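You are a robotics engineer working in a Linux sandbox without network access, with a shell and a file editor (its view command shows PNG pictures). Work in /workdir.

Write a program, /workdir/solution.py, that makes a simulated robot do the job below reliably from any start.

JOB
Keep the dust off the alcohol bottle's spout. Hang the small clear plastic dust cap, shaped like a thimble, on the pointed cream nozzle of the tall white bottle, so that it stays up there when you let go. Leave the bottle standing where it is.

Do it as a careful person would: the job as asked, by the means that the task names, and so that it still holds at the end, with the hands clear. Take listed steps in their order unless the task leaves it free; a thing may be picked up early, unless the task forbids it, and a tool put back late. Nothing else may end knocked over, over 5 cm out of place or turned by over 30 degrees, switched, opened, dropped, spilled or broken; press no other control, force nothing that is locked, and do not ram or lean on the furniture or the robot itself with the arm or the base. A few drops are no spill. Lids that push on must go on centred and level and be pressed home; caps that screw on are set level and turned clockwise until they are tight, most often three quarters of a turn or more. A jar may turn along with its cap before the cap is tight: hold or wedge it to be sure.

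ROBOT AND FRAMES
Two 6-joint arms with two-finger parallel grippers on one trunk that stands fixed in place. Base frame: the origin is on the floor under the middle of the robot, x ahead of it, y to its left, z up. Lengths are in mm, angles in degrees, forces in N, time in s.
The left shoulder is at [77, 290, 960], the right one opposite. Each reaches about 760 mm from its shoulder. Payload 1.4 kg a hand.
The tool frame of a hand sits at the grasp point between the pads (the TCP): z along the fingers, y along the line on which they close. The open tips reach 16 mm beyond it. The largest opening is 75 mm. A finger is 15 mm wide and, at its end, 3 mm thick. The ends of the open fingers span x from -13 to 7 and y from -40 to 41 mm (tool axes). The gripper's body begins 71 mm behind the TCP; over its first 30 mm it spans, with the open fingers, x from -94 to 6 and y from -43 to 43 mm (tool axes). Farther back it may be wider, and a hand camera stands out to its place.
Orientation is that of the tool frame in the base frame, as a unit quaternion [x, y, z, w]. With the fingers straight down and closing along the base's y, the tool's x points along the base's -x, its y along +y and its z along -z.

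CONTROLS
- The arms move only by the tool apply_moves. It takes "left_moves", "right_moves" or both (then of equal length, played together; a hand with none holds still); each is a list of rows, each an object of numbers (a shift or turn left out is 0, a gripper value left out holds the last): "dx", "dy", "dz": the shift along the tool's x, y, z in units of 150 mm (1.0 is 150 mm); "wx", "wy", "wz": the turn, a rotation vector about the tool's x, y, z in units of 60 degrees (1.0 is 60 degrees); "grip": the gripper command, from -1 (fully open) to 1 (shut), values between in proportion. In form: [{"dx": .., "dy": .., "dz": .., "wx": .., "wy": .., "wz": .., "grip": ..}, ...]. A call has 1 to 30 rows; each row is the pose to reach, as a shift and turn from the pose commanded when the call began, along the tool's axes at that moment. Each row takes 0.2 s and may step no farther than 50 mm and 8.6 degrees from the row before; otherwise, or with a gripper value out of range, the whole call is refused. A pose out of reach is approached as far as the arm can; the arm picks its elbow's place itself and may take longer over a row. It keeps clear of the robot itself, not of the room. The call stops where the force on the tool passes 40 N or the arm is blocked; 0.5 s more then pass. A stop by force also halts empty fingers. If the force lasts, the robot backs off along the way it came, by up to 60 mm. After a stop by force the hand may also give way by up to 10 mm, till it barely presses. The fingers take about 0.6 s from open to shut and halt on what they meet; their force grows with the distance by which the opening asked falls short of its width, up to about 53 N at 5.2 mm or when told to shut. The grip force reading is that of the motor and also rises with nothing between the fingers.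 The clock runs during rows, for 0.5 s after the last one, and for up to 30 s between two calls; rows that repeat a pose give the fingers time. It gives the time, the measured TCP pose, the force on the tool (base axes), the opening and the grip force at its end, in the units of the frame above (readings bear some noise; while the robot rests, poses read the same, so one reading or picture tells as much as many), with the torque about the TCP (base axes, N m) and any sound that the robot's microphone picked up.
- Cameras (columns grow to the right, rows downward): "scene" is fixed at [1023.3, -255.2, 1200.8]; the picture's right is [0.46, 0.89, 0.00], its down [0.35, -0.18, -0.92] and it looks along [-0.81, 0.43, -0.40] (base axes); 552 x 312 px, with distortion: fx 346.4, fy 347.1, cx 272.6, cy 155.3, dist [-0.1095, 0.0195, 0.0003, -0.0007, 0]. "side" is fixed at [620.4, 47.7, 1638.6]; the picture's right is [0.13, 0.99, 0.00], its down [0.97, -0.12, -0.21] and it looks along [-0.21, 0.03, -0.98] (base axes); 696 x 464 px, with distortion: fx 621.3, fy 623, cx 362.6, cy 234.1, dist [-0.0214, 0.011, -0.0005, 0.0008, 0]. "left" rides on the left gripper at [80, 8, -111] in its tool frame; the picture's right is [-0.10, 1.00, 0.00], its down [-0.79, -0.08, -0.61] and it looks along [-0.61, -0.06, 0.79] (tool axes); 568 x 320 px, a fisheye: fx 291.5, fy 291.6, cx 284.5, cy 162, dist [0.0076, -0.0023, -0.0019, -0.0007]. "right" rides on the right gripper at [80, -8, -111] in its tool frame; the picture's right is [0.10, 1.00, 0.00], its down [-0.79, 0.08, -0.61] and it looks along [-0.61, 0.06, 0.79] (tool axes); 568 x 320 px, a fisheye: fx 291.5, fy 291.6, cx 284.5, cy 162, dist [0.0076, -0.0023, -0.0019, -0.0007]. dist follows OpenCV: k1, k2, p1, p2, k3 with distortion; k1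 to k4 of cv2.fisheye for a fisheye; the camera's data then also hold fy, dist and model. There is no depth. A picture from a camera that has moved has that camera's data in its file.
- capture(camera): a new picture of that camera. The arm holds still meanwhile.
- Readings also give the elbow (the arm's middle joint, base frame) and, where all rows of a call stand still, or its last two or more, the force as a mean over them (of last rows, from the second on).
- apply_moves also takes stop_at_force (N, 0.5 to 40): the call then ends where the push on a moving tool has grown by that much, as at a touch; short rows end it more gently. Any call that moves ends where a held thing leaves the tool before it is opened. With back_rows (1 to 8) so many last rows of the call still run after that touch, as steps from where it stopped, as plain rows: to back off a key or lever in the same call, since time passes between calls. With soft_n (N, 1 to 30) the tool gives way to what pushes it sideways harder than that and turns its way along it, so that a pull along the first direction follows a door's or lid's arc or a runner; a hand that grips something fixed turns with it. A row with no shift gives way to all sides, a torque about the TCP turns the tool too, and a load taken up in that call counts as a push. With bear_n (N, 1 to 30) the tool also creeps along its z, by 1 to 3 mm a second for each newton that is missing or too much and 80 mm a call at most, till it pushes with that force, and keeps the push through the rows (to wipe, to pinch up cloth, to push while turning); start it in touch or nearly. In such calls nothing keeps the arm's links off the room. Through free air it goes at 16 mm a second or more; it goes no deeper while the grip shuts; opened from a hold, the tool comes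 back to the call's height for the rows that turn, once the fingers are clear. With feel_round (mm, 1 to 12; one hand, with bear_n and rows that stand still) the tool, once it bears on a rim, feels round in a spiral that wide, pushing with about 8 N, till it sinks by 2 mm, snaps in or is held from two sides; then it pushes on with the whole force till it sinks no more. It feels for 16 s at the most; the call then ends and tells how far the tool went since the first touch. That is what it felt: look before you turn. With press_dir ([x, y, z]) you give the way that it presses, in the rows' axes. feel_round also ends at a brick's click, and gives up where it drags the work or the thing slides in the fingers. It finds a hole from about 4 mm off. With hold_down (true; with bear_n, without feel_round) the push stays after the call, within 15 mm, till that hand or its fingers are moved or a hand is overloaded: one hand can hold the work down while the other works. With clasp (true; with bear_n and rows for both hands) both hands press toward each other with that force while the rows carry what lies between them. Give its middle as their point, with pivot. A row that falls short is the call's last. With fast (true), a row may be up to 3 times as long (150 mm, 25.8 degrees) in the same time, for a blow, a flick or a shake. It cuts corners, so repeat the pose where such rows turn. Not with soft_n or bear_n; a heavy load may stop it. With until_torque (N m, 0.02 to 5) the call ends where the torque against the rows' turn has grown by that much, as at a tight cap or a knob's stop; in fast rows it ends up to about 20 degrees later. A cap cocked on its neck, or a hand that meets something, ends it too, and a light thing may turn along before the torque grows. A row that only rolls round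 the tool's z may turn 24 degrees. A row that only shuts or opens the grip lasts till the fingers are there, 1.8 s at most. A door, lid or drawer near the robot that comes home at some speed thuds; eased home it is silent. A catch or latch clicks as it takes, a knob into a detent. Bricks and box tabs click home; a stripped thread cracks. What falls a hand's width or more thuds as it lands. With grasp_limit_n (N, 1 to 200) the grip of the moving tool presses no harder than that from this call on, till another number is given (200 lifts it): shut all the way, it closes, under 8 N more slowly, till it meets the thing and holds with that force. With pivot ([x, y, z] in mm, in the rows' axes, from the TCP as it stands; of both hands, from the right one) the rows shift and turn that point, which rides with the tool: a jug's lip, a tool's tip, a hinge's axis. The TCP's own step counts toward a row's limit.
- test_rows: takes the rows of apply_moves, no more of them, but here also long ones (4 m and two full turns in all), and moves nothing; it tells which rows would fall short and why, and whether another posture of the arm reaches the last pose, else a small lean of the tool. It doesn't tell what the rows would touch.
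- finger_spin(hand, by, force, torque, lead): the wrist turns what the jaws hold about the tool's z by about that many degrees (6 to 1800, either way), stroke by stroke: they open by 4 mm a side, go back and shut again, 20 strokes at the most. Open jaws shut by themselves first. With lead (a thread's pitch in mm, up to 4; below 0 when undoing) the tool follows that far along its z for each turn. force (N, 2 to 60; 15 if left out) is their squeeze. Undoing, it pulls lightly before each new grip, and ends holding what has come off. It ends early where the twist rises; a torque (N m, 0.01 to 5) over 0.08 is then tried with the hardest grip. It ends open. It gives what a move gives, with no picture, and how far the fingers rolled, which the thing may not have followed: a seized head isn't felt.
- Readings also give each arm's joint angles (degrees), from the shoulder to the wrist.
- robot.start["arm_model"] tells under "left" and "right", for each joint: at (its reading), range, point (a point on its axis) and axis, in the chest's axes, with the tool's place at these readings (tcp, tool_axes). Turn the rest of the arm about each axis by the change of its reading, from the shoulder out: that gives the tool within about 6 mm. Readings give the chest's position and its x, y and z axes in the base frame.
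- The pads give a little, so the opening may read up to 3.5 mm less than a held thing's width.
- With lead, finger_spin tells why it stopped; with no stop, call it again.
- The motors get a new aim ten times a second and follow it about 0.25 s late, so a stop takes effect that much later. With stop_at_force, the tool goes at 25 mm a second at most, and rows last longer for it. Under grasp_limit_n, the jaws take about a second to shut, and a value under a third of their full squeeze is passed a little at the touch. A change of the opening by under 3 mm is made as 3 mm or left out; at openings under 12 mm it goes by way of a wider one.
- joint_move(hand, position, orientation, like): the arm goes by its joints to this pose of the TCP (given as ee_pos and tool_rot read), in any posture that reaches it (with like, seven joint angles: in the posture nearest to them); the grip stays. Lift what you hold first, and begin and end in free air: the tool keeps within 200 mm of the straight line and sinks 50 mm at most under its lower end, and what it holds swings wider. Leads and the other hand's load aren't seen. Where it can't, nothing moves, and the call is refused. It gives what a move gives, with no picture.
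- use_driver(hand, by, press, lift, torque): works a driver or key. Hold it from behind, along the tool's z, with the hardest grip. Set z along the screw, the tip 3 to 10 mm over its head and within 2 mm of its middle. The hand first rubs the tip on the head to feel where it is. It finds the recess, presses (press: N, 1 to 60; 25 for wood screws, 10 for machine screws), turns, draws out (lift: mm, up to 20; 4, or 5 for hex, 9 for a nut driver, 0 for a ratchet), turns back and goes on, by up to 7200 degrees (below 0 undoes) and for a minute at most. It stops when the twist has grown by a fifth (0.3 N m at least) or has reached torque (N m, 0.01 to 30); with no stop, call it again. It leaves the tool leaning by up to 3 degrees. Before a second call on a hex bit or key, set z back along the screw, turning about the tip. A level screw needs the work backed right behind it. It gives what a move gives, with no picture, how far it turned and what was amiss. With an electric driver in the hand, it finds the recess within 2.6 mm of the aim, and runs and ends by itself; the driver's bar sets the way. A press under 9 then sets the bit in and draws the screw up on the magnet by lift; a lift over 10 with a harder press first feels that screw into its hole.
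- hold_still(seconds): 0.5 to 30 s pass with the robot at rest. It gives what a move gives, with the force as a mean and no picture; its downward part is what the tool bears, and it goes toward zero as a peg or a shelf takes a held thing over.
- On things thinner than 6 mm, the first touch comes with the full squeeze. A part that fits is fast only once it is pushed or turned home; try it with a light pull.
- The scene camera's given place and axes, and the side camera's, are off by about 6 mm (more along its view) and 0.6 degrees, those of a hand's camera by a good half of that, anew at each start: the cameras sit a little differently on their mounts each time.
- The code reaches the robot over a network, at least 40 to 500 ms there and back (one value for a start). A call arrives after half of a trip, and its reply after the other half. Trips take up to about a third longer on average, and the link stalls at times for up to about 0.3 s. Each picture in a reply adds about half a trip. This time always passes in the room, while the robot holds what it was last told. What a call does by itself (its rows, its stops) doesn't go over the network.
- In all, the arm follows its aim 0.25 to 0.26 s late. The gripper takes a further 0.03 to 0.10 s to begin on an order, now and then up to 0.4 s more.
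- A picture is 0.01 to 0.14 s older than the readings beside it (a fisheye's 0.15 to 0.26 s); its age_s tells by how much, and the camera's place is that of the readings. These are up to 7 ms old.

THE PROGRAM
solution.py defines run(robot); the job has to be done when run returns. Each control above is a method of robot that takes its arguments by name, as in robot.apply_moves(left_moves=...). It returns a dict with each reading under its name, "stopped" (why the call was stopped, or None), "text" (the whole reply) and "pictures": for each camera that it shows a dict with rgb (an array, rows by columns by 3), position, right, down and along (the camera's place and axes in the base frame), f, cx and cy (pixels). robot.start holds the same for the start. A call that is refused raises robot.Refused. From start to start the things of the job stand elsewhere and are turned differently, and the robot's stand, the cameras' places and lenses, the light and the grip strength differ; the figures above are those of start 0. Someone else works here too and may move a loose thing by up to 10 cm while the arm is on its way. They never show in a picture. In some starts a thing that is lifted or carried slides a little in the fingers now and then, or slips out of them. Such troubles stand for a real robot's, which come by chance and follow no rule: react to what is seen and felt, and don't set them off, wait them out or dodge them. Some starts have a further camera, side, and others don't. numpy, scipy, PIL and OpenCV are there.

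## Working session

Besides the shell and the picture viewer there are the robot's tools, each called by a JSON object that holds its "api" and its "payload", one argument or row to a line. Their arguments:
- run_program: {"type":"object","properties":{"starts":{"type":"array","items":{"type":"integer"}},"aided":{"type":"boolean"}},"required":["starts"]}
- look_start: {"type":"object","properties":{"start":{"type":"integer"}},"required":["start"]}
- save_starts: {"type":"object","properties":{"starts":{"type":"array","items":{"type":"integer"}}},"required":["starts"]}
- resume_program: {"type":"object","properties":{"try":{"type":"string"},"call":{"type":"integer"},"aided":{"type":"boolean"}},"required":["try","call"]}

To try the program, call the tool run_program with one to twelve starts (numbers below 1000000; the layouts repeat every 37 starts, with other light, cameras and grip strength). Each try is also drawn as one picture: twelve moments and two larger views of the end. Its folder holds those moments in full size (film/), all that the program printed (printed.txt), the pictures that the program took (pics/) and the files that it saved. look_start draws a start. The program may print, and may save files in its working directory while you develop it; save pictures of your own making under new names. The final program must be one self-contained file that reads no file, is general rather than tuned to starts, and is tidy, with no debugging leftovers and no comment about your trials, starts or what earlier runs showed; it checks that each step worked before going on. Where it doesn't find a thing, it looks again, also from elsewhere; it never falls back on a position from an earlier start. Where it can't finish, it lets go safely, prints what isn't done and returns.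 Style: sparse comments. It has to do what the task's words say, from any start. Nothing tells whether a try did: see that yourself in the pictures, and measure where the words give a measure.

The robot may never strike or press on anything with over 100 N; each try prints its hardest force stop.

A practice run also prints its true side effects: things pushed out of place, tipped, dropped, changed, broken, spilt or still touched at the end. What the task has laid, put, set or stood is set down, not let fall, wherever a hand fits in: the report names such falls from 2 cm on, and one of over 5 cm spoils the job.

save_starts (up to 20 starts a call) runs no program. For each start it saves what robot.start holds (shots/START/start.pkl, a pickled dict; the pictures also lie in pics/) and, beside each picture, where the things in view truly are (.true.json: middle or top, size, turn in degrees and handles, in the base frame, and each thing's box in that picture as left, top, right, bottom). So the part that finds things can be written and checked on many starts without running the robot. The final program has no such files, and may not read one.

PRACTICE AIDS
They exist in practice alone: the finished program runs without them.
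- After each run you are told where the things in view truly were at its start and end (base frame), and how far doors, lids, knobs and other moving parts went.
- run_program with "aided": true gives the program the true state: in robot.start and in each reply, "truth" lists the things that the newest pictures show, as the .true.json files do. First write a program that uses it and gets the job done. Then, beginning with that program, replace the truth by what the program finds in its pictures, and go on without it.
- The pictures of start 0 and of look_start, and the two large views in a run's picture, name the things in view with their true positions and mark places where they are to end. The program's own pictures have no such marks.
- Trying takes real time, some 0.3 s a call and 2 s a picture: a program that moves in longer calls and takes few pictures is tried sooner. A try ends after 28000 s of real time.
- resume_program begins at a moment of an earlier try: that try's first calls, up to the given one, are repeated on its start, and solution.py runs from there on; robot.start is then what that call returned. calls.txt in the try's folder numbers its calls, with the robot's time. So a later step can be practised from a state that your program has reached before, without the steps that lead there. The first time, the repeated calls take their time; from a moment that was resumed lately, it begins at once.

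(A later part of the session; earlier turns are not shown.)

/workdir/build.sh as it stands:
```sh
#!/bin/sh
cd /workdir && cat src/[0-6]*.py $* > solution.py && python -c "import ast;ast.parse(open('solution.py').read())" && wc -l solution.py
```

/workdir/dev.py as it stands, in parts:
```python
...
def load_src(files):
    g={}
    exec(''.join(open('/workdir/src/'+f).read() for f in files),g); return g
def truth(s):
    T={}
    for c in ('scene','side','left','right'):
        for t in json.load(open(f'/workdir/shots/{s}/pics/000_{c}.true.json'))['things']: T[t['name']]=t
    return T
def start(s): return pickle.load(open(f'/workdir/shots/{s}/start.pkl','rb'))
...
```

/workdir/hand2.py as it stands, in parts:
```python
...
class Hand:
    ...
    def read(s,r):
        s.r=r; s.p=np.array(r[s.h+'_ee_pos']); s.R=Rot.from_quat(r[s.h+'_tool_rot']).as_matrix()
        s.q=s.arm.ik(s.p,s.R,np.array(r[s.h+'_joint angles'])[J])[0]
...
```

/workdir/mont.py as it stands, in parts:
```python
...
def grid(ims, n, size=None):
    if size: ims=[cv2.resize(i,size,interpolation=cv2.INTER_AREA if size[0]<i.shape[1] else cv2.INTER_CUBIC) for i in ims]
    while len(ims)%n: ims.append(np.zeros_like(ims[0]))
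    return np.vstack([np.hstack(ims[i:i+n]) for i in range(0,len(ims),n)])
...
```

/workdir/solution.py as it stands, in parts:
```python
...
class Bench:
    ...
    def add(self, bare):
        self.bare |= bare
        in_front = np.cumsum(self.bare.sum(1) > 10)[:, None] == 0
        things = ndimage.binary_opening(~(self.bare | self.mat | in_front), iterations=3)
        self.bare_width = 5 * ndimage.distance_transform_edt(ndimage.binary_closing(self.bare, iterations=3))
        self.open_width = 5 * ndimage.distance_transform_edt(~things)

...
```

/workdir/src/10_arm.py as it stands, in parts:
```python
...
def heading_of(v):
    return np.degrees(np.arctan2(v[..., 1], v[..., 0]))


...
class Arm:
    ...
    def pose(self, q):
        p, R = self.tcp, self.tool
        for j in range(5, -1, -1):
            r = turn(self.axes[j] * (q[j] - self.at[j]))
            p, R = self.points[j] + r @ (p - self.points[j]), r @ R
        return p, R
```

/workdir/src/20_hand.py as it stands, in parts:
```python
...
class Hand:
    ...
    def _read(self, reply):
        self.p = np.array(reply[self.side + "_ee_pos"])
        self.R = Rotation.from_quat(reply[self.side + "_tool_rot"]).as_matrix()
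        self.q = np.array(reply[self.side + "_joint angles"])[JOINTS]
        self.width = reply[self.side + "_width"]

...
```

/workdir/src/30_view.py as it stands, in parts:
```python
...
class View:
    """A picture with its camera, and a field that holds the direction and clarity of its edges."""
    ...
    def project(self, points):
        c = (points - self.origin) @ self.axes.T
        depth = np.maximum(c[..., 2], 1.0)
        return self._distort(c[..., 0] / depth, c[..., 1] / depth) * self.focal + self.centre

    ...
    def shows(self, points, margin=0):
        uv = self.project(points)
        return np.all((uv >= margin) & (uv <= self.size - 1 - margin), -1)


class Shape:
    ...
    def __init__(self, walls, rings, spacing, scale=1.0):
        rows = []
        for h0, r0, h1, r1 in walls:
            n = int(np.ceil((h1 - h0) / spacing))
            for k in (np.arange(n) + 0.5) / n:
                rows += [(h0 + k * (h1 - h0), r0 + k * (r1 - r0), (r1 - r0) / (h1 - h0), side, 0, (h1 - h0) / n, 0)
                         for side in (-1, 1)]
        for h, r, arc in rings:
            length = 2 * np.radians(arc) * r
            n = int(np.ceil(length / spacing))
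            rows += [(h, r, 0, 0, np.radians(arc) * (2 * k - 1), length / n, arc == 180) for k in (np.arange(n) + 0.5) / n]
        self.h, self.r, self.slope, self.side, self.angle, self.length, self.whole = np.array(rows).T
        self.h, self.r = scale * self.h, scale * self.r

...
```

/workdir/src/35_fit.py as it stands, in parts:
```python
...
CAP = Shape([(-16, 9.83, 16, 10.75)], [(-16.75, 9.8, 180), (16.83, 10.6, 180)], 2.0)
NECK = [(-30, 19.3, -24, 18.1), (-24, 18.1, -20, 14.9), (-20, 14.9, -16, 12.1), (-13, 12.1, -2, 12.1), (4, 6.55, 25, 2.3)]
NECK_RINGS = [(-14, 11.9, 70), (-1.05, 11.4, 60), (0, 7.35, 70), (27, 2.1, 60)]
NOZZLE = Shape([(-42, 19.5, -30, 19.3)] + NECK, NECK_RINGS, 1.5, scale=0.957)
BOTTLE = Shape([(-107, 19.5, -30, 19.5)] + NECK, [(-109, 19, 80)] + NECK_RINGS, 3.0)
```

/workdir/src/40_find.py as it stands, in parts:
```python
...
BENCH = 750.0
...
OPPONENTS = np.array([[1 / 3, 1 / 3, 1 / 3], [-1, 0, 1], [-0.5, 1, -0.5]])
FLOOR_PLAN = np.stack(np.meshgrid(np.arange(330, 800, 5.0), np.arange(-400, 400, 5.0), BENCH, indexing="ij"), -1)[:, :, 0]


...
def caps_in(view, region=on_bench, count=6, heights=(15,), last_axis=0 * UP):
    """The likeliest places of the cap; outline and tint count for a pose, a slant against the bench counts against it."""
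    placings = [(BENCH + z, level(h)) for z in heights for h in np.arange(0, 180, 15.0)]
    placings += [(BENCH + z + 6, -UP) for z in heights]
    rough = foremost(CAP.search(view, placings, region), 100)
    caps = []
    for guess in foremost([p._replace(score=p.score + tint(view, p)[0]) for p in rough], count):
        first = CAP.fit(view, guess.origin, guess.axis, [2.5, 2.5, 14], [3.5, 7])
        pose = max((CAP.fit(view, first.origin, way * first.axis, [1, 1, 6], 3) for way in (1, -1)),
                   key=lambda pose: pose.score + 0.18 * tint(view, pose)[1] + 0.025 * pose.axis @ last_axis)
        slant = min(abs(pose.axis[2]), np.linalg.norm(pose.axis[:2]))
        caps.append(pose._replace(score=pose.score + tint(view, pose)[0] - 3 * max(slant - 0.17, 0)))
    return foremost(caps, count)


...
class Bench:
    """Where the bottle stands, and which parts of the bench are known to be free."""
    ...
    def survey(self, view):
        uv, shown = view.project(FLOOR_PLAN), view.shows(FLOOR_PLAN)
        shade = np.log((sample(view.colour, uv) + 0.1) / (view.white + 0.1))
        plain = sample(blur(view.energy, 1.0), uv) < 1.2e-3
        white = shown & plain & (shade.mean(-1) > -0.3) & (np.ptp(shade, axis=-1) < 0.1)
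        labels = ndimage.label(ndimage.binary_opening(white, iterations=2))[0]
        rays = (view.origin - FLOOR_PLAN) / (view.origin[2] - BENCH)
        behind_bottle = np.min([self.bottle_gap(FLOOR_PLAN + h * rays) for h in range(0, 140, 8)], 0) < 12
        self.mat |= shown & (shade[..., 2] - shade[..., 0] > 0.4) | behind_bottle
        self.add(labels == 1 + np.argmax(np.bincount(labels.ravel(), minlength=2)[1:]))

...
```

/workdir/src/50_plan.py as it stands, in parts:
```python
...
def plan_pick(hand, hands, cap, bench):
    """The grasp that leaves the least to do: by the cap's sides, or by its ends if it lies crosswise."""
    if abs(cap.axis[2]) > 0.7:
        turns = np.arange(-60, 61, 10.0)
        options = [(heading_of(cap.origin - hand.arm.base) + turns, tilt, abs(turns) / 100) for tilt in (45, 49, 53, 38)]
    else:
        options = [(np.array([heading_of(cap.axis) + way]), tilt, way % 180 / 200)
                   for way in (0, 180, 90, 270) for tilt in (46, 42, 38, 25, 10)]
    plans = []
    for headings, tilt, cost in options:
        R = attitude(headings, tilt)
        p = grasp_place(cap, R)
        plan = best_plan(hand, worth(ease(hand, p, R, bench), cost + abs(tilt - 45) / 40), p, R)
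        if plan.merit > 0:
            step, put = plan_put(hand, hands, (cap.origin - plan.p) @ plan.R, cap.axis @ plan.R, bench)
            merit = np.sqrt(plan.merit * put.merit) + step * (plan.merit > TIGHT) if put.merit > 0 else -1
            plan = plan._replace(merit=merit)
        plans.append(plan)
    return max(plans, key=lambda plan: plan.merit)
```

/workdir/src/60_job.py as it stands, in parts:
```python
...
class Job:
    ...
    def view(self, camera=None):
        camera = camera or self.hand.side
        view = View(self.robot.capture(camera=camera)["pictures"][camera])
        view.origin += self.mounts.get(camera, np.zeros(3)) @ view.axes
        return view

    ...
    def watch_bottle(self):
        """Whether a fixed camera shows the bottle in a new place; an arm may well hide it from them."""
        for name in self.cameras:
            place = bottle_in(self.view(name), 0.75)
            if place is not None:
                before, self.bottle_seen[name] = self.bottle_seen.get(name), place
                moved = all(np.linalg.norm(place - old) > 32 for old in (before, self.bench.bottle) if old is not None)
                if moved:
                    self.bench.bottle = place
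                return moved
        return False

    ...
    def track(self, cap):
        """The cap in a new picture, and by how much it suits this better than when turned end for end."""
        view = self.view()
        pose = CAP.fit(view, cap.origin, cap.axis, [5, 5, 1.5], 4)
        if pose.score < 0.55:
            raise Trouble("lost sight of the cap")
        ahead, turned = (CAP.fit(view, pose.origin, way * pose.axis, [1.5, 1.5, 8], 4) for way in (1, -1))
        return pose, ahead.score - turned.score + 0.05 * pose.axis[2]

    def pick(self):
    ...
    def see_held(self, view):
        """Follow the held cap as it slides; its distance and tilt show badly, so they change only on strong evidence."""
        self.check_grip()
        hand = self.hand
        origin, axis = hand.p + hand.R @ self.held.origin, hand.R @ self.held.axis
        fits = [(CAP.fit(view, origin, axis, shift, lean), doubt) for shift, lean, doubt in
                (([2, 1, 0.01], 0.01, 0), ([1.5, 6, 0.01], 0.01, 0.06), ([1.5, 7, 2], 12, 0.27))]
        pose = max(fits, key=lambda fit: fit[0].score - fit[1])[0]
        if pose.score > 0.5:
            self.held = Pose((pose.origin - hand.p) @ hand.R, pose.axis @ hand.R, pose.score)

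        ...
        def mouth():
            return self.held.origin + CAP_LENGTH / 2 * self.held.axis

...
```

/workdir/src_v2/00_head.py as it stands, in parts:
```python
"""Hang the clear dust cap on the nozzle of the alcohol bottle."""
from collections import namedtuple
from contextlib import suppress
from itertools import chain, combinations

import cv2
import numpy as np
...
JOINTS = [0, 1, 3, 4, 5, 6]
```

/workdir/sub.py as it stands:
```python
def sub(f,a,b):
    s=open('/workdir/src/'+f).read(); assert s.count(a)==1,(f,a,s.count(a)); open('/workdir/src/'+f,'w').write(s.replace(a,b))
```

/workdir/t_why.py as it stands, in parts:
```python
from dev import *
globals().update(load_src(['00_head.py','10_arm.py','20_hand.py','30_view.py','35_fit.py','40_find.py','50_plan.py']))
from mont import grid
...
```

View /workdir/view/a.png

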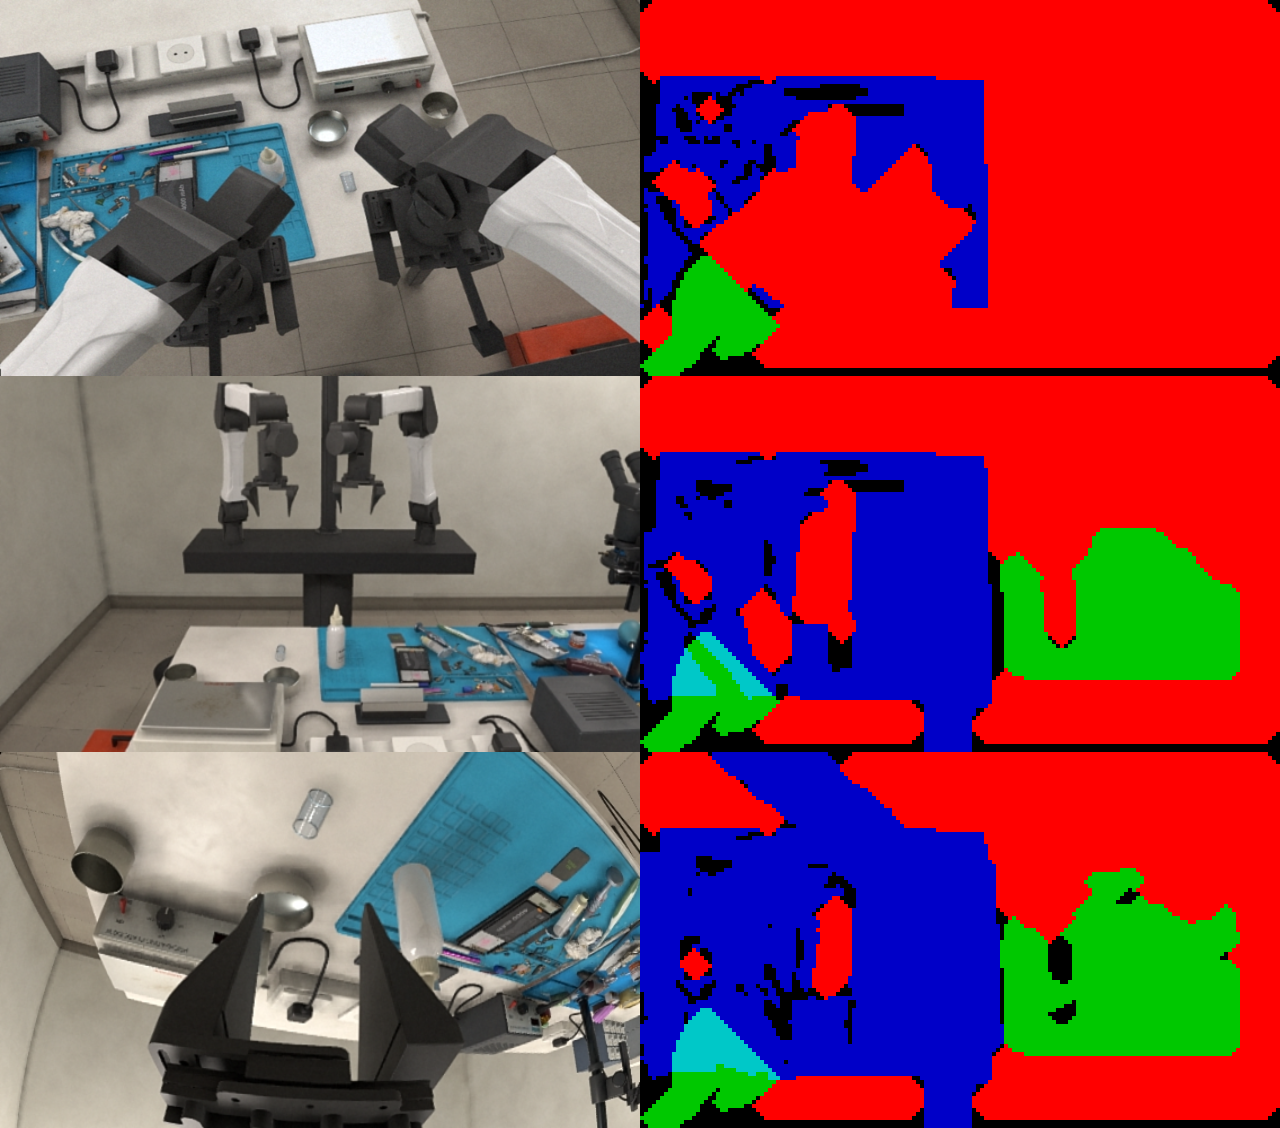

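```bash
cd /workdir && export OMP_NUM_THREADS=1 && python - <<'EOF'
from sub import sub
sub('40_find.py','''        rays = (view.origin - FLOOR_PLAN)''','''        labels[np.isin(labels, labels[:3])] = 0  # white that reaches in from the robot's side is an arm
        rays = (view.origin - FLOOR_PLAN)''')
sub('60_job.py','''                moved = all(np.linalg.norm(place - old) > 32 for old in (before, self.bench.bottle) if old is not None)
''','''                shift = np.linalg.norm(place - self.bench.bottle)
                moved = shift > 55 if before is None else min(shift, np.linalg.norm(place - before)) > 32
''')
EOF
cat > t_bare.py <<'EOF'
# bare map of every logged survey picture: how much is claimed off the true bare bench
from dev import *
globals().update(load_src(['00_head.py','10_arm.py','20_hand.py','30_view.py','35_fit.py','40_find.py','50_plan.py']))
from mont import grid
from multiprocessing import Pool
def work(f):
    L=pickle.load(open(f,'rb')); out=[]
    if not isinstance(L[0],dict) or 'fits' not in L[0]: return out
    s=int(f.split('start')[1].split('/')[0]); T=truth(s%37); c=np.array(T['clear dust cap']['centre'],float)
    rel=FLOOR_PLAN-c
    off=(rel[...,0]<-135)|(rel[...,0]>135)|(rel[...,1]>90)|(rel[...,1]<-270)
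    for i,e in enumerate(L):
        if any(n=='caps_in' for n,_ in e['fits']) and 'pick' not in e['stack']:
            B=Bench(); B.bottle=np.r_[T['alcohol bottle cap']['centre'][:2],862.]; B.survey(View(e['pic']))
            out.append((int(((B.bare_width>25)&off).sum()),int(B.bare.sum()),e['cam'],f[5:-8],i, rel[(B.bare_width>25)&off].mean(0).round()[:2] if ((B.bare_width>25)&off).any() else ''))
    return out
if __name__=='__main__':
    with Pool(2) as p: R=sum(p.map(work,[f for f in sorted(glob.glob('runs/*/log.pkl')) if int(f[5:8])>=12]),[])
    print(len(R),sum(r[0]>0 for r in R))
    for r in sorted(R,key=lambda r:-r[0])[:25]: print(*r)
    for cam in ('side','scene','left','right'): print(cam,np.percentile([r[1] for r in R if r[2]==cam],[0,5,25,50,100]))
EOF
python t_bare.py
```

```text
1003 118
521 3129 left 012_start101 84 [ -31. -307.]
494 3515 left 012_start101 71 [ -11. -308.]
484 3491 left 012_start101 47 [ -10. -308.]
273 3124 left 012_start101 36 [  91. -265.]
257 1877 left 012_start101 42 [  14. -309.]
215 3206 left 012_start101 109 [ -12. -289.]
188 3536 left 012_start107 67 [  56. -235.]
144 3048 left 012_start107 112 [  36. -248.]
140 2951 left 012_start107 62 [  40. -246.]
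140 3008 left 012_start107 73 [  34. -249.]
139 2849 left 012_start107 103 [  40. -245.]
134 3058 left 012_start107 68 [  84. -231.]
129 2879 left 012_start107 94 [  41. -246.]
126 3071 left 012_start107 158 [ -12. -282.]
123 2743 left 012_start107 84 [  32. -257.]
121 2775 left 012_start107 122 [  31. -256.]
94 3131 left 012_start101 35 [   8. -280.]
73 2213 right 029_start70816 5 [149. -94.]
71 2086 right 029_start871168 5 [149. -82.]
62 2157 right 012_start109 3 [145. -89.]
58 2682 left 012_start100 114 [  87. -261.]
55 2654 left 012_start100 179 [  86. -260.]
53 2637 left 012_start100 194 [  82. -263.]
52 2648 left 012_start100 143 [  79. -269.]
52 2613 left 012_start100 201 [  78. -271.]
side [ 461.  589. 1950. 2325. 2686.]
scene [ 606.  1063.3 1649.5 1914.  2321. ]
left [   0.   45.  794. 2079. 3536.]
right [   0.     59.55  369.5  1354.   2808.  ]
```

```bash
cd /workdir && export OMP_NUM_THREADS=1 && python - <<'EOF'
from sub import sub
sub('40_find.py','''        uv, shown = view.project(FLOOR_PLAN), view.shows(FLOOR_PLAN)
''','''        rays = (view.origin - FLOOR_PLAN) / (view.origin[2] - BENCH)
        uv, shown = view.project(FLOOR_PLAN), view.shows(FLOOR_PLAN) & (np.linalg.norm(rays, axis=-1) < 2.5)
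''')
sub('40_find.py','''is an arm
        rays = (view.origin - FLOOR_PLAN) / (view.origin[2] - BENCH)
''','''is an arm
''')
EOF
python t_bare.py
```

```text
1003 80
71 2086 right 029_start871168 5 [149. -82.]
62 2157 right 012_start109 3 [145. -89.]
42 2101 right 029_start85954 5 [143. -83.]
41 2771 right 019_start424 73 [151. -57.]
40 1816 right 029_start692554 5 [145. -68.]
39 2791 right 019_start424 56 [150. -53.]
34 2782 right 019_start424 67 [149. -56.]
33 2726 right 018_start412 12 [142. -79.]
33 2808 right 019_start424 79 [149. -54.]
33 2715 right 019_start424 86 [148. -55.]
32 2710 right 019_start424 24 [148. -55.]
30 2686 right 019_start424 35 [149. -55.]
30 2070 right 029_start60631 5 [145. -59.]
28 2738 right 019_start424 46 [147. -56.]
27 2516 left 012_start100 179 [  91. -235.]
26 2079 right 016_start403 3 [140. -75.]
25 2528 left 012_start100 114 [  93. -231.]
24 312 right 012_start107 133 [147. -53.]
22 2494 left 012_start100 92 [  79. -249.]
22 2005 right 017_start403 3 [140. -79.]
21 2499 left 012_start100 194 [  90. -232.]
21 1930 right 018_start410 12 [142. -74.]
21 2723 right 019_start424 92 [145. -58.]
19 2490 left 012_start100 107 [  66. -262.]
19 2525 left 012_start100 157 [  81. -243.]
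side [ 461.  589. 1950. 2325. 2686.]
scene [   0.  1049.3 1641.5 1896.  2321. ]
left [   0.    24.8  309.  1866.  2598. ]
right [   0.    35.2  312.  1354.  2808. ]
```

```bash
cd /workdir && export OMP_NUM_THREADS=1 && cat > t_bare2.py <<'EOF'
from dev import *
globals().update(load_src(['00_head.py','10_arm.py','20_hand.py','30_view.py','35_fit.py','40_find.py','50_plan.py']))
from mont import grid
R=[]
for d in glob.glob('shots/*/start.pkl'):
    s=int(d.split('/')[1]); S=start(s); T=truth(s%37)
    B=Bench(); B.bottle=np.r_[T['alcohol bottle cap']['centre'][:2],862.]; v=View(S['pictures']['scene']); B.survey(v)
    R.append((int(B.bare.sum()),s,v.origin.round()))
for r in sorted(R,key=lambda r:r[0])[:6]: print(*r)
O=np.array([r[2] for r in R]); print(O.min(0),O.max(0))
ims=[]
for f in sorted(glob.glob('runs/*/log.pkl')):
    if int(f[5:8])<12: continue
    L=pickle.load(open(f,'rb')); s=int(f.split('start')[1].split('/')[0]); T=truth(s%37)
    for i,e in enumerate(L):
        if e['cam']=='scene' and any(n=='caps_in' for n,_ in e['fits']):
            B=Bench(); B.bottle=np.r_[T['alcohol bottle cap']['centre'][:2],862.]; B.survey(View(e['pic']))
            if B.bare.sum()<700: print(f,i,B.bare.sum(),e['pic']['position']); ims.append(e['pic']['rgb'][:,:,::-1])
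            break
if ims: cv2.imwrite('view/a.png',grid([cv2.resize(i,(552,312)) for i in ims[:4]],2))
EOF
python t_bare2.py
```

```text
1154 1013 [ 775. -534. 1149.]
1208 22 [ 824. -537. 1103.]
1227 8 [ 782. -537. 1243.]
1258 20 [ 719. -640. 1068.]
1265 287651 [1037.  338. 1074.]
1334 18 [ 820. -521. 1198.]
[  39. -756. 1062.] [1488.  641. 1319.]
runs/014_start302/log.pkl 2 218 [ 948.5  540.  1066.9]
runs/015_start302/log.pkl 2 218 [ 948.5  540.  1066.9]
runs/018_start413/log.pkl 2 433 [1445.2  358.3 1200.2]
runs/019_start425/log.pkl 2 264 [1105.9  745.2 1218.2]
runs/029_start60631/log.pkl 4 0 [1002.3  877.3 1112.8]
```

```bash
cd /workdir && export OMP_NUM_THREADS=1 && sed -i 's/np.linalg.norm(rays, axis=-1) < 2.5/np.linalg.norm(rays, axis=-1) < 3.3/' src/40_find.py && python t_bare.py | (head -8; tail -4); python t_plan.py start scene side;  python t_plan.py start scene
```

```text
1003 103
73 2213 right 029_start70816 5 [149. -94.]
71 2086 right 029_start871168 5 [149. -82.]
62 2157 right 012_start109 3 [145. -89.]
58 2682 left 012_start100 114 [  87. -261.]
55 2654 left 012_start100 179 [  86. -260.]
53 2637 left 012_start100 194 [  82. -263.]
52 2648 left 012_start100 143 [  79. -269.]
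{'SH': 37}
{'SH': 37}
```

```bash
cd /workdir && cat src/94_drop.py src/95_moved.py src/96_mode.py
```

```text
# ---- experiment: the cap slips out of the fingers at a random moment
def drop_trial(robot):
    job = Job(robot); rng = np.random.default_rng(int(robot.start['left_ee_pos'][0] * 10) + int(robot.start['pictures']['scene']['rgb'].sum()))
    play = Hand.play; state = dict(n=0, at=int(rng.choice([1, 2, 3, 11, 12, 12, 13, 14])))
    def watched(s, *a, **k):
        play(s, *a, **k)
        if job.held and s is job.hand:
            if 'hang' in STACK and state['n'] < 10: state['n'] = 10
            state['n'] += 1
            if state['n'] == state['at'] + 1 and state['at'] != -5:
                say('DROP', state, s.p); state['at'] = -5
                play(s, [s.aim] * 3, 34); play(s, [s.aim] * 4, 0)
    Hand.play = watched
    globals()['Job'] = lambda robot: job
    run_plain(robot)
HOOK[0] = drop_trial


# ---- experiment: beliefs go stale, as if things had been moved; or the cap is stood mouth up
def moved_trial(robot):
    job = Job(robot); rng = np.random.default_rng(int(robot.start['left_ee_pos'][0] * 10) + int(robot.start['pictures']['scene']['rgb'].sum()))
    G = globals(); near = G['cap_near']
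    if MODE == 'moved':
        while not job.cap: job.step()
        job.cap = job.cap._replace(origin=job.cap.origin + level(rng.uniform(100, 300)) * rng.uniform(60, 100)); say('FAKE cap', job.cap.origin)
        J = Job; face = Job.face_nozzle; watch = Job.watch_bottle
        def faked(s, *a):
            J.face_nozzle = face
            s.bench.bottle = s.bench.bottle + level(rng.uniform(60, 300)) * rng.uniform(30, 100); say('FAKE bottle', s.bench.bottle)
            J.watch_bottle = lambda s: False
            try: return face(s, *a)
            finally: J.watch_bottle = watch
        Job.face_nozzle = faked
        job.cameras = ['scene']
    else:
        while not (job.held and job.held.axis[0] > 0.3): job.step()
        B, hand = job.bench, job.hand
        cells = FLOOR_PLAN[B.bare_width > 50]; best = (-9,)
        for k in range(4000):
            spot = cells[rng.integers(len(cells))]; R = attitude(rng.uniform(-100, 100), -34); p = spot + 13 * UP - R @ job.held.origin
            if ease(hand, p, R, B) > 0.3 and B.bare_around(p + R @ KNUCKLES) > 15:
                fake = resting(Pose(spot, -R @ job.held.axis, 0))
                m = max(plan_pick(h, job.hands, fake, B).merit for h in job.hands)
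                if m > best[0]: best = m, p, R
                if m > 2.5: break
        say('BEST', best[:2])
        if best[0] > 2:
            job.set_down(Plan(1, hand, *best[1:])); job.cap = job.cap._replace(axis=-job.cap.axis)
            def flipped(*a):
                c = near(*a); return c and c._replace(axis=c.axis * np.sign(c.axis[0]))
            G['cap_near'] = flipped
            with suppress(Trouble):
                for _ in range(3):
                    if not job.held: job.step()
                say('CAUGHT' if job.held.axis[0] > 0 else 'MISSED')
                if job.held.axis[0] > 0: job.held = job.held._replace(axis=-job.held.axis)
                job.step()
            G['cap_near'] = near; say('STOOD')
    G['Job'] = lambda robot: job
    run_plain(robot)
HOOK[0] = moved_trial
MODE = 'up'
```

```bash
cd /workdir && ./build.sh && awk 'length>120{print FILENAME":"FNR": "length}' src/[0-6]*.py; python -m pyflakes solution.py 2>&1 | head; python - <<'EOF'
import re,collections
s=open('/workdir/solution.py').read()
names=collections.Counter(re.findall(r'[A-Za-z_][A-Za-z_0-9]*',re.sub(r'""".*?"""|#.*?\n','\n',s,flags=re.S)))
import ast
t=ast.parse(s)
defs=set()
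for n in ast.walk(t):
    if isinstance(n,(ast.FunctionDef,ast.ClassDef)): defs.add(n.name)
    if isinstance(n,ast.Name) and isinstance(n.ctx,ast.Store): defs.add(n.id)
    if isinstance(n,ast.Attribute) and isinstance(n.ctx,ast.Store): defs.add(n.attr)
    if isinstance(n,ast.arg): defs.add(n.arg)
print([d for d in defs if names[d]<2])
print(len(re.findall(r'\.q\b',s)), len(re.findall('#',s)), len(re.findall('"""',s))//2)
EOF
```

```text
1077 solution.py
src/30_view.py:89: 123
src/35_fit.py:62: 122
src/40_find.py:9: 122
src/40_find.py:54: 122
src/50_plan.py:136: 121
src/60_job.py:210: 121
python3.13: No module named pyflakes
['run']
1 24 49
```

```bash
cd /workdir && python - <<'EOF'
from sub import sub
sub('20_hand.py','''        self.q = np.array(reply[self.side + "_joint angles"])[JOINTS]
''','')
sub('30_view.py','''            rows += [(h, r, 0, 0, np.radians(arc) * (2 * k - 1), length / n, arc == 180) for k in (np.arange(n) + 0.5) / n]
''','''            rows += [(h, r, 0, 0, np.radians(arc) * (2 * k - 1), length / n, arc == 180)
                     for k in (np.arange(n) + 0.5) / n]
''')
sub('35_fit.py','''NECK = [(-30, 19.3, -24, 18.1), (-24, 18.1, -20, 14.9), (-20, 14.9, -16, 12.1), (-13, 12.1, -2, 12.1), (4, 6.55, 25, 2.3)]
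''','''NECK = [(-30, 19.3, -24, 18.1), (-24, 18.1, -20, 14.9), (-20, 14.9, -16, 12.1),
        (-13, 12.1, -2, 12.1), (4, 6.55, 25, 2.3)]
''')
sub('40_find.py','''FLOOR_PLAN = np.stack(np.meshgrid(np.arange(330, 800, 5.0), np.arange(-400, 400, 5.0), BENCH, indexing="ij"), -1)[:, :, 0]
''','''FLOOR_PLAN = np.dstack(np.meshgrid(np.arange(330, 800, 5.0), np.arange(-400, 400, 5.0), BENCH, indexing="ij"))
''')
sub('40_find.py','''"""The likeliest places of the cap; outline and tint count for a pose, a slant against the bench counts against it."""''',
'''"""The likeliest poses of the cap, scored by outline and tint, less any slant against the bench."""''')
sub('50_plan.py','''        turns = np.arange(-60, 61, 10.0)
        options = [(heading_of(cap.origin - hand.arm.base) + turns, tilt, abs(turns) / 100) for tilt in (45, 49, 53, 38)]
''','''        ahead, turns = heading_of(cap.origin - hand.arm.base), np.arange(-60, 61, 10.0)
        options = [(ahead + turns, tilt, abs(turns) / 100) for tilt in (45, 49, 53, 38)]
''')
sub('60_job.py','''"""Follow the held cap as it slides; its distance and tilt show badly, so they change only on strong evidence."""''',
'''"""Follow the held cap as it slides. Its distance and tilt show badly, so they need strong evidence."""''')
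sub('60_job.py','''        return pose, ahead.score - turned.score + 0.05 * pose.axis[2]
''','''        return pose, ahead.score - turned.score + 0.05 * pose.axis[2]  # the outline leans toward "mouth down"
''')
sub('00_head.py','''"""Hang the clear dust cap on the nozzle of the alcohol bottle."""''','''"""Hang the clear dust cap on the nozzle of the alcohol bottle.

A hand cannot turn a lying cap mouth down over the bottle in one go, so the cap is first stood up on the bench and
grasped anew. Each grasp and the way down onto the nozzle are steered by the hand's own camera, in which the
outlines of cap and nozzle are fitted. A cap's axis points from its closed end to its mouth.
"""''')
EOF
echo "MODE = 'moved'" > src/96_mode.py; python - <<'EOF'
from dev import *
g=load_src(['00_head.py','10_arm.py','20_hand.py','30_view.py','35_fit.py','40_find.py','50_plan.py'])
print(g['FLOOR_PLAN'].shape,g['FLOOR_PLAN'][0,0],g['FLOOR_PLAN'][3,1])
EOF
./build.sh src/90_dev.py src/94_drop.py
```

```text
(94, 160, 3) [ 330. -400.  750.] [ 345. -395.  750.]
1172 solution.py
```

{"api": "run_program", "payload": {
  "starts": [963893,542084,235127,49317,100122,464710],
  "aided": true
}}

```text
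start 963893: the program ran to its end; ended at 193 s after 91 calls; force stops 0; side effects: none; picture: runs/030_start963893/film.png
truly, at the start (base frame, mm): clear dust cap middle [587.0, -70.0, 761.0], turned -90.0 degrees; alcohol bottle cap middle [622.0, 123.0, 868.0], turned 94.0 degrees; stencil case middle [512.0, 200.0, 754.0], turned -90.0 degrees; grey screwdriver middle [529.0, 293.0, 761.0], turned 125.0 degrees; flux syringe cap middle [529.0, 260.0, 762.0], turned 118.0 degrees; plastic pry pick middle [545.0, 200.0, 753.0], turned -90.0 degrees; earpiece speaker middle [554.0, 248.0, 754.0], turned -89.0 degrees; alcohol bottle middle [622.0, 123.0, 806.0], turned 94.0 degrees; flux syringe middle [562.0, 278.0, 762.0], turned 118.0 degrees; phone battery middle [617.0, 220.0, 760.0], turned -91.0 degrees; used wick piece middle [551.0, 336.0, 753.0], turned -90.0 degrees; toothbrush middle [525.0, 367.0, 758.0], turned 129.0 degrees; opened phone middle [629.0, 218.0, 757.0], turned -91.0 degrees; flex cable middle [633.0, 289.0, 755.0], turned -90.0 degrees; charging board middle [627.0, 314.0, 754.0], turned -90.0 degrees; steel spatula middle [608.0, 357.0, 755.0], turned 128.0 degrees
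truly, at the end (base frame, mm): clear dust cap middle [623.0, 123.0, 879.0], turned -165.0 degrees; alcohol bottle cap middle [622.0, 123.0, 868.0], turned 94.0 degrees; grey screwdriver middle [529.0, 293.0, 761.0], turned 125.0 degrees; toothbrush middle [525.0, 367.0, 758.0], turned 129.0 degrees; soldering iron middle [471.0, 555.0, 764.0], turned 180.0 degrees; flux syringe cap middle [529.0, 260.0, 762.0], turned 118.0 degrees; used wick piece middle [551.0, 336.0, 753.0], turned -90.0 degrees; zoom knob middle [522.0, 677.0, 997.0], turned to 0.0 degrees (shut 0.0, open 270.0); stencil case middle [512.0, 200.0, 754.0], turned -90.0 degrees; flux syringe middle [562.0, 278.0, 762.0], turned 118.0 degrees; phone main board middle [545.0, 512.0, 773.0], turned -64.0 degrees; earpiece speaker middle [554.0, 248.0, 754.0], turned -89.0 degrees; board holder middle [560.0, 523.0, 769.0], turned -64.0 degrees; soldering iron cord middle [491.0, 445.0, 687.0]; crumpled tissue middle [600.0, 390.0, 760.0]; plastic pry pick middle [545.0, 200.0, 753.0], turned -90.0 degrees
truly, parts that move: ring light thumbscrew turns from 0 (shut) to 360 (open) degrees: -0 at the start, -0 to -0 on the way, -0 at the end; zoom knob turns from 0 (shut) to 270 (open) degrees: 0 at the start, 0 to 0 on the way, 0 at the end; plate temperature dial turns from 0 (shut) to 270 (open) degrees: 0 at the start, 0 to 0 on the way, 0 at the end; preheating plate switch turns from 0 (shut) to 44 (open) degrees: -0 at the start, -0 to -0 on the way, -0 at the end; tweezers arm turns from 0 (shut) to 3 (open) degrees: -0 at the start, -0 to -0 on the way, -0 at the end
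Setback: the cap is not in the hand.
The cap hangs on the nozzle.

start 542084: the program ran to its end; ended at 151 s after 63 calls; force stops 0; side effects: none; picture: runs/030_start542084/film.png
truly, at the start (base frame, mm): clear dust cap middle [537.0, -20.0, 761.0], turned -90.0 degrees; alcohol bottle cap middle [565.0, 168.0, 868.0], turned -44.0 degrees; stencil case middle [462.0, 250.0, 754.0], turned -90.0 degrees; plastic pry pick middle [495.0, 250.0, 753.0], turned -90.0 degrees; alcohol bottle middle [565.0, 168.0, 806.0], turned -44.0 degrees; flux syringe cap middle [479.0, 310.0, 762.0], turned 118.0 degrees; grey screwdriver middle [479.0, 343.0, 761.0], turned 125.0 degrees; earpiece speaker middle [504.0, 298.0, 754.0], turned -89.0 degrees; flux syringe middle [512.0, 328.0, 762.0], turned 118.0 degrees; phone battery middle [567.0, 270.0, 760.0], turned -91.0 degrees; opened phone middle [579.0, 268.0, 757.0], turned -91.0 degrees; used wick piece middle [501.0, 386.0, 753.0], turned -90.0 degrees; toothbrush middle [475.0, 417.0, 758.0], turned 129.0 degrees; flex cable middle [583.0, 339.0, 755.0], turned -90.0 degrees; charging board middle [577.0, 364.0, 754.0], turned -90.0 degrees; steel spatula middle [558.0, 407.0, 755.0], turned 128.0 degrees
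truly, at the end (base frame, mm): clear dust cap middle [565.0, 168.0, 879.0], turned -150.0 degrees; alcohol bottle cap middle [565.0, 168.0, 868.0], turned -44.0 degrees; grey screwdriver middle [479.0, 343.0, 761.0], turned 125.0 degrees; flux syringe cap middle [479.0, 310.0, 762.0], turned 118.0 degrees; toothbrush middle [475.0, 417.0, 758.0], turned 129.0 degrees; stencil case middle [462.0, 250.0, 754.0], turned -90.0 degrees; used wick piece middle [501.0, 386.0, 753.0], turned -90.0 degrees; flux syringe middle [512.0, 328.0, 762.0], turned 118.0 degrees; earpiece speaker middle [504.0, 298.0, 754.0], turned -89.0 degrees; plastic pry pick middle [495.0, 250.0, 753.0], turned -90.0 degrees; soldering iron middle [421.0, 605.0, 764.0], turned 180.0 degrees; steel spatula middle [558.0, 407.0, 755.0], turned 128.0 degrees; crumpled tissue middle [550.0, 440.0, 760.0]; phone main board middle [495.0, 562.0, 773.0], turned -64.0 degrees; charging board middle [577.0, 364.0, 754.0], turned -90.0 degrees; phone battery middle [567.0, 270.0, 760.0], turned -91.0 degrees
truly, parts that move: plate temperature dial turns from 0 (shut) to 270 (open) degrees: 0 at the start, 0 to 0 on the way, 0 at the end; preheating plate switch turns from 0 (shut) to 44 (open) degrees: -0 at the start, -0 to -0 on the way, -0 at the end; tweezers arm turns from 0 (shut) to 3 (open) degrees: -0 at the start, -0 to -0 on the way, -0 at the end
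The cap hangs on the nozzle.

start 235127: the program ran to its end; ended at 137 s after 57 calls; force stops 0; side effects: none; picture: runs/030_start235127/film.png
truly, at the start (base frame, mm): clear dust cap middle [537.0, -70.0, 761.0], turned -90.0 degrees; alcohol bottle cap middle [568.0, 54.0, 868.0], turned 172.0 degrees; stencil case middle [462.0, 200.0, 754.0], turned -90.0 degrees; plastic pry pick middle [495.0, 200.0, 753.0], turned -90.0 degrees; flux syringe cap middle [479.0, 260.0, 762.0], turned 118.0 degrees; grey screwdriver middle [479.0, 293.0, 761.0], turned 125.0 degrees; alcohol bottle middle [568.0, 54.0, 806.0], turned 172.0 degrees; earpiece speaker middle [504.0, 248.0, 754.0], turned -89.0 degrees; flux syringe middle [512.0, 278.0, 762.0], turned 118.0 degrees; phone battery middle [567.0, 220.0, 760.0], turned -91.0 degrees; opened phone middle [579.0, 218.0, 757.0], turned -91.0 degrees; used wick piece middle [501.0, 336.0, 753.0], turned -90.0 degrees; toothbrush middle [475.0, 367.0, 758.0], turned 129.0 degrees
truly, at the end (base frame, mm): clear dust cap middle [568.0, 54.0, 879.0], turned -172.0 degrees; alcohol bottle cap middle [568.0, 54.0, 868.0], turned 172.0 degrees; toothbrush middle [475.0, 367.0, 758.0], turned 129.0 degrees; grey screwdriver middle [479.0, 293.0, 761.0], turned 125.0 degrees; flux syringe cap middle [479.0, 260.0, 762.0], turned 118.0 degrees; used wick piece middle [501.0, 336.0, 753.0], turned -90.0 degrees; soldering iron middle [421.0, 555.0, 764.0], turned 180.0 degrees; flux syringe middle [512.0, 278.0, 762.0], turned 118.0 degrees; phone main board middle [495.0, 512.0, 773.0], turned -64.0 degrees; stencil case middle [462.0, 200.0, 754.0], turned -90.0 degrees; earpiece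 speaker middle [504.0, 248.0, 754.0], turned -89.0 degrees; crumpled tissue middle [550.0, 390.0, 760.0]; board holder middle [510.0, 523.0, 769.0], turned -64.0 degrees; steel spatula middle [558.0, 357.0, 755.0], turned 128.0 degrees; plastic pry pick middle [495.0, 200.0, 753.0], turned -90.0 degrees; holder jaw middle [522.0, 529.0, 771.0], slid to -0.1 (shut -3.0, open 8.0)
truly, parts that move: holder jaw slides from -3 (shut) to 8 (open) mm: -0.1 at the start, -0.1 to -0.1 on the way, -0.1 at the end; plate temperature dial turns from 0 (shut) to 270 (open) degrees: 0 at the start, 0 to 0 on the way, 0 at the end; preheating plate switch turns from 0 (shut) to 44 (open) degrees: -0 at the start, -0 to -0 on the way, -0 at the end; tweezers arm turns from 0 (shut) to 3 (open) degrees: -0 at the start, -0 to -0 on the way, -0 at the end; zoom knob turns from 0 (shut) to 270 (open) degrees: 0 at the start, 0 to 0 on the way, 0 at the end
Setback: the cap is not in the hand.
The cap hangs on the nozzle.

start 49317: the program ran to its end; ended at 135 s after 59 calls; force stops 0; side effects: none; picture: runs/030_start49317/film.png
truly, at the start (base frame, mm): clear dust cap middle [587.0, -70.0, 761.0], turned -90.0 degrees; alcohol bottle cap middle [650.0, 124.0, 868.0], turned -64.0 degrees; stencil case middle [512.0, 200.0, 754.0], turned -90.0 degrees; grey screwdriver middle [529.0, 293.0, 761.0], turned 125.0 degrees; flux syringe cap middle [529.0, 260.0, 762.0], turned 118.0 degrees; plastic pry pick middle [545.0, 200.0, 753.0], turned -90.0 degrees; earpiece speaker middle [554.0, 248.0, 754.0], turned -89.0 degrees; flux syringe middle [562.0, 278.0, 762.0], turned 118.0 degrees; alcohol bottle middle [650.0, 124.0, 806.0], turned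 -64.0 degrees; toothbrush middle [525.0, 367.0, 758.0], turned 129.0 degrees; used wick piece middle [551.0, 336.0, 753.0], turned -90.0 degrees; phone battery middle [617.0, 220.0, 760.0], turned -91.0 degrees; opened phone middle [629.0, 218.0, 757.0], turned -91.0 degrees; flex cable middle [633.0, 289.0, 755.0], turned -90.0 degrees; steel spatula middle [608.0, 357.0, 755.0], turned 128.0 degrees
truly, at the end (base frame, mm): clear dust cap middle [650.0, 123.0, 879.0], turned -179.0 degrees; alcohol bottle cap middle [650.0, 124.0, 868.0], turned -64.0 degrees; grey screwdriver middle [529.0, 293.0, 761.0], turned 125.0 degrees; toothbrush middle [525.0, 367.0, 758.0], turned 129.0 degrees; soldering iron middle [471.0, 555.0, 764.0], turned 180.0 degrees; flux syringe cap middle [529.0, 260.0, 762.0], turned 118.0 degrees; used wick piece middle [551.0, 336.0, 753.0], turned -90.0 degrees; stencil case middle [512.0, 200.0, 754.0], turned -90.0 degrees; flux syringe middle [562.0, 278.0, 762.0], turned 118.0 degrees; earpiece speaker middle [554.0, 248.0, 754.0], turned -89.0 degrees; board holder middle [560.0, 523.0, 769.0], turned -64.0 degrees; soldering iron cord middle [491.0, 445.0, 687.0]; plastic pry pick middle [545.0, 200.0, 753.0], turned -90.0 degrees; crumpled tissue middle [600.0, 390.0, 760.0]; steel spatula middle [608.0, 357.0, 755.0], turned 128.0 degrees; charging board middle [627.0, 314.0, 754.0], turned -90.0 degrees
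truly, parts that move: ring light thumbscrew turns from 0 (shut) to 360 (open) degrees: -0 at the start, -0 to -0 on the way, -0 at the end; zoom knob turns from 0 (shut) to 270 (open) degrees: 0 at the start, 0 to 0 on the way, 0 at the end; plate temperature dial turns from 0 (shut) to 270 (open) degrees: 0 at the start, 0 to 0 on the way, 0 at the end; preheating plate switch turns from 0 (shut) to 44 (open) degrees: -0 at the start, -0 to -0 on the way, -0 at the end; tweezers arm turns from 0 (shut) to 3 (open) degrees: -0 at the start, -0 to -0 on the way, -0 at the end
Setback: the cap is not in the hand.
The cap hangs on the nozzle.

start 100122: the program ran to its end; ended at 248 s after 105 calls; force stops 0; side effects: none; picture: runs/030_start100122/film.png
truly, at the start (base frame, mm): clear dust cap middle [587.0, -20.0, 761.0], turned -90.0 degrees; alcohol bottle cap middle [538.0, 156.0, 868.0], turned -86.0 degrees; alcohol bottle middle [538.0, 156.0, 806.0], turned -86.0 degrees; stencil case middle [512.0, 250.0, 754.0], turned -90.0 degrees; grey screwdriver middle [529.0, 343.0, 761.0], turned 125.0 degrees; plastic pry pick middle [545.0, 250.0, 753.0], turned -90.0 degrees; flux syringe cap middle [529.0, 310.0, 762.0], turned 118.0 degrees; earpiece speaker middle [554.0, 298.0, 754.0], turned -89.0 degrees; flux syringe middle [562.0, 328.0, 762.0], turned 118.0 degrees; used wick piece middle [551.0, 386.0, 753.0], turned -90.0 degrees; toothbrush middle [525.0, 417.0, 758.0], turned 129.0 degrees; phone battery middle [617.0, 270.0, 760.0], turned -91.0 degrees; opened phone middle [629.0, 268.0, 757.0], turned -91.0 degrees
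truly, at the end (base frame, mm): clear dust cap middle [538.0, 156.0, 879.0], turned 30.0 degrees; alcohol bottle cap middle [538.0, 156.0, 868.0], turned -86.0 degrees; grey screwdriver middle [529.0, 343.0, 761.0], turned 125.0 degrees; toothbrush middle [525.0, 417.0, 758.0], turned 129.0 degrees; flux syringe cap middle [529.0, 310.0, 762.0], turned 118.0 degrees; stencil case middle [512.0, 250.0, 754.0], turned -90.0 degrees; solder offcut middle [534.0, 454.0, 753.0], turned -90.0 degrees; used wick piece middle [551.0, 386.0, 753.0], turned -90.0 degrees; flux syringe middle [562.0, 328.0, 762.0], turned 118.0 degrees; earpiece speaker middle [554.0, 298.0, 754.0], turned -89.0 degrees; plastic pry pick middle [545.0, 250.0, 753.0], turned -90.0 degrees; soldering iron middle [471.0, 605.0, 764.0], turned 180.0 degrees; alcohol bottle middle [538.0, 156.0, 806.0], turned -86.0 degrees; phone main board middle [545.0, 562.0, 773.0], turned -64.0 degrees; crumpled tissue middle [600.0, 440.0, 760.0]; steel spatula middle [608.0, 407.0, 755.0], turned 128.0 degrees
truly, parts that move: plate temperature dial turns from 0 (shut) to 270 (open) degrees: 0 at the start, 0 to 0 on the way, 0 at the end; preheating plate switch turns from 0 (shut) to 44 (open) degrees: -0 at the start, -0 to -0 on the way, -0 at the end
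Setback: the cap is not in the hand.
The cap hangs on the nozzle.

start 464710: the program ran to its end; ended at 273 s after 113 calls; force stops 0; side effects: none; picture: runs/030_start464710/film.png
truly, at the start (base frame, mm): clear dust cap middle [587.0, -20.0, 761.0], turned -90.0 degrees; alcohol bottle cap middle [619.0, 167.0, 868.0], turned 106.0 degrees; stencil case middle [512.0, 250.0, 754.0], turned -90.0 degrees; grey screwdriver middle [529.0, 343.0, 761.0], turned 125.0 degrees; plastic pry pick middle [545.0, 250.0, 753.0], turned -90.0 degrees; flux syringe cap middle [529.0, 310.0, 762.0], turned 118.0 degrees; earpiece speaker middle [554.0, 298.0, 754.0], turned -89.0 degrees; alcohol bottle middle [619.0, 167.0, 806.0], turned 106.0 degrees; flux syringe middle [562.0, 328.0, 762.0], turned 118.0 degrees; phone battery middle [617.0, 270.0, 760.0], turned -91.0 degrees; used wick piece middle [551.0, 386.0, 753.0], turned -90.0 degrees; toothbrush middle [525.0, 417.0, 758.0], turned 129.0 degrees; opened phone middle [629.0, 268.0, 757.0], turned -91.0 degrees
truly, at the end (base frame, mm): clear dust cap middle [619.0, 167.0, 879.0], turned 56.0 degrees; alcohol bottle cap middle [619.0, 167.0, 868.0], turned 106.0 degrees; grey screwdriver middle [529.0, 343.0, 761.0], turned 125.0 degrees; toothbrush middle [525.0, 417.0, 758.0], turned 129.0 degrees; flux syringe cap middle [529.0, 310.0, 762.0], turned 118.0 degrees; stencil case middle [512.0, 250.0, 754.0], turned -90.0 degrees; used wick piece middle [551.0, 386.0, 753.0], turned -90.0 degrees; flux syringe middle [562.0, 328.0, 762.0], turned 118.0 degrees; earpiece speaker middle [554.0, 298.0, 754.0], turned -89.0 degrees; plastic pry pick middle [545.0, 250.0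, 753.0], turned -90.0 degrees; soldering iron middle [471.0, 605.0, 764.0], turned 180.0 degrees; crumpled tissue middle [600.0, 440.0, 760.0]; phone main board middle [545.0, 562.0, 773.0], turned -64.0 degrees; steel spatula middle [608.0, 407.0, 755.0], turned 128.0 degrees; soldering iron cord middle [491.0, 495.0, 687.0]; board holder middle [560.0, 573.0, 769.0], turned -64.0 degrees
truly, parts that move: plate temperature dial turns from 0 (shut) to 270 (open) degrees: 0 at the start, 0 to 0 on the way, 0 at the end; preheating plate switch turns from 0 (shut) to 44 (open) degrees: -0 at the start, -0 to -0 on the way, -0 at the end; tweezers arm turns from 0 (shut) to 3 (open) degrees: -0 at the start, -0 to -0 on the way, -0 at the end
Setback: the cap is not in the hand.
The cap hangs on the nozzle.
```

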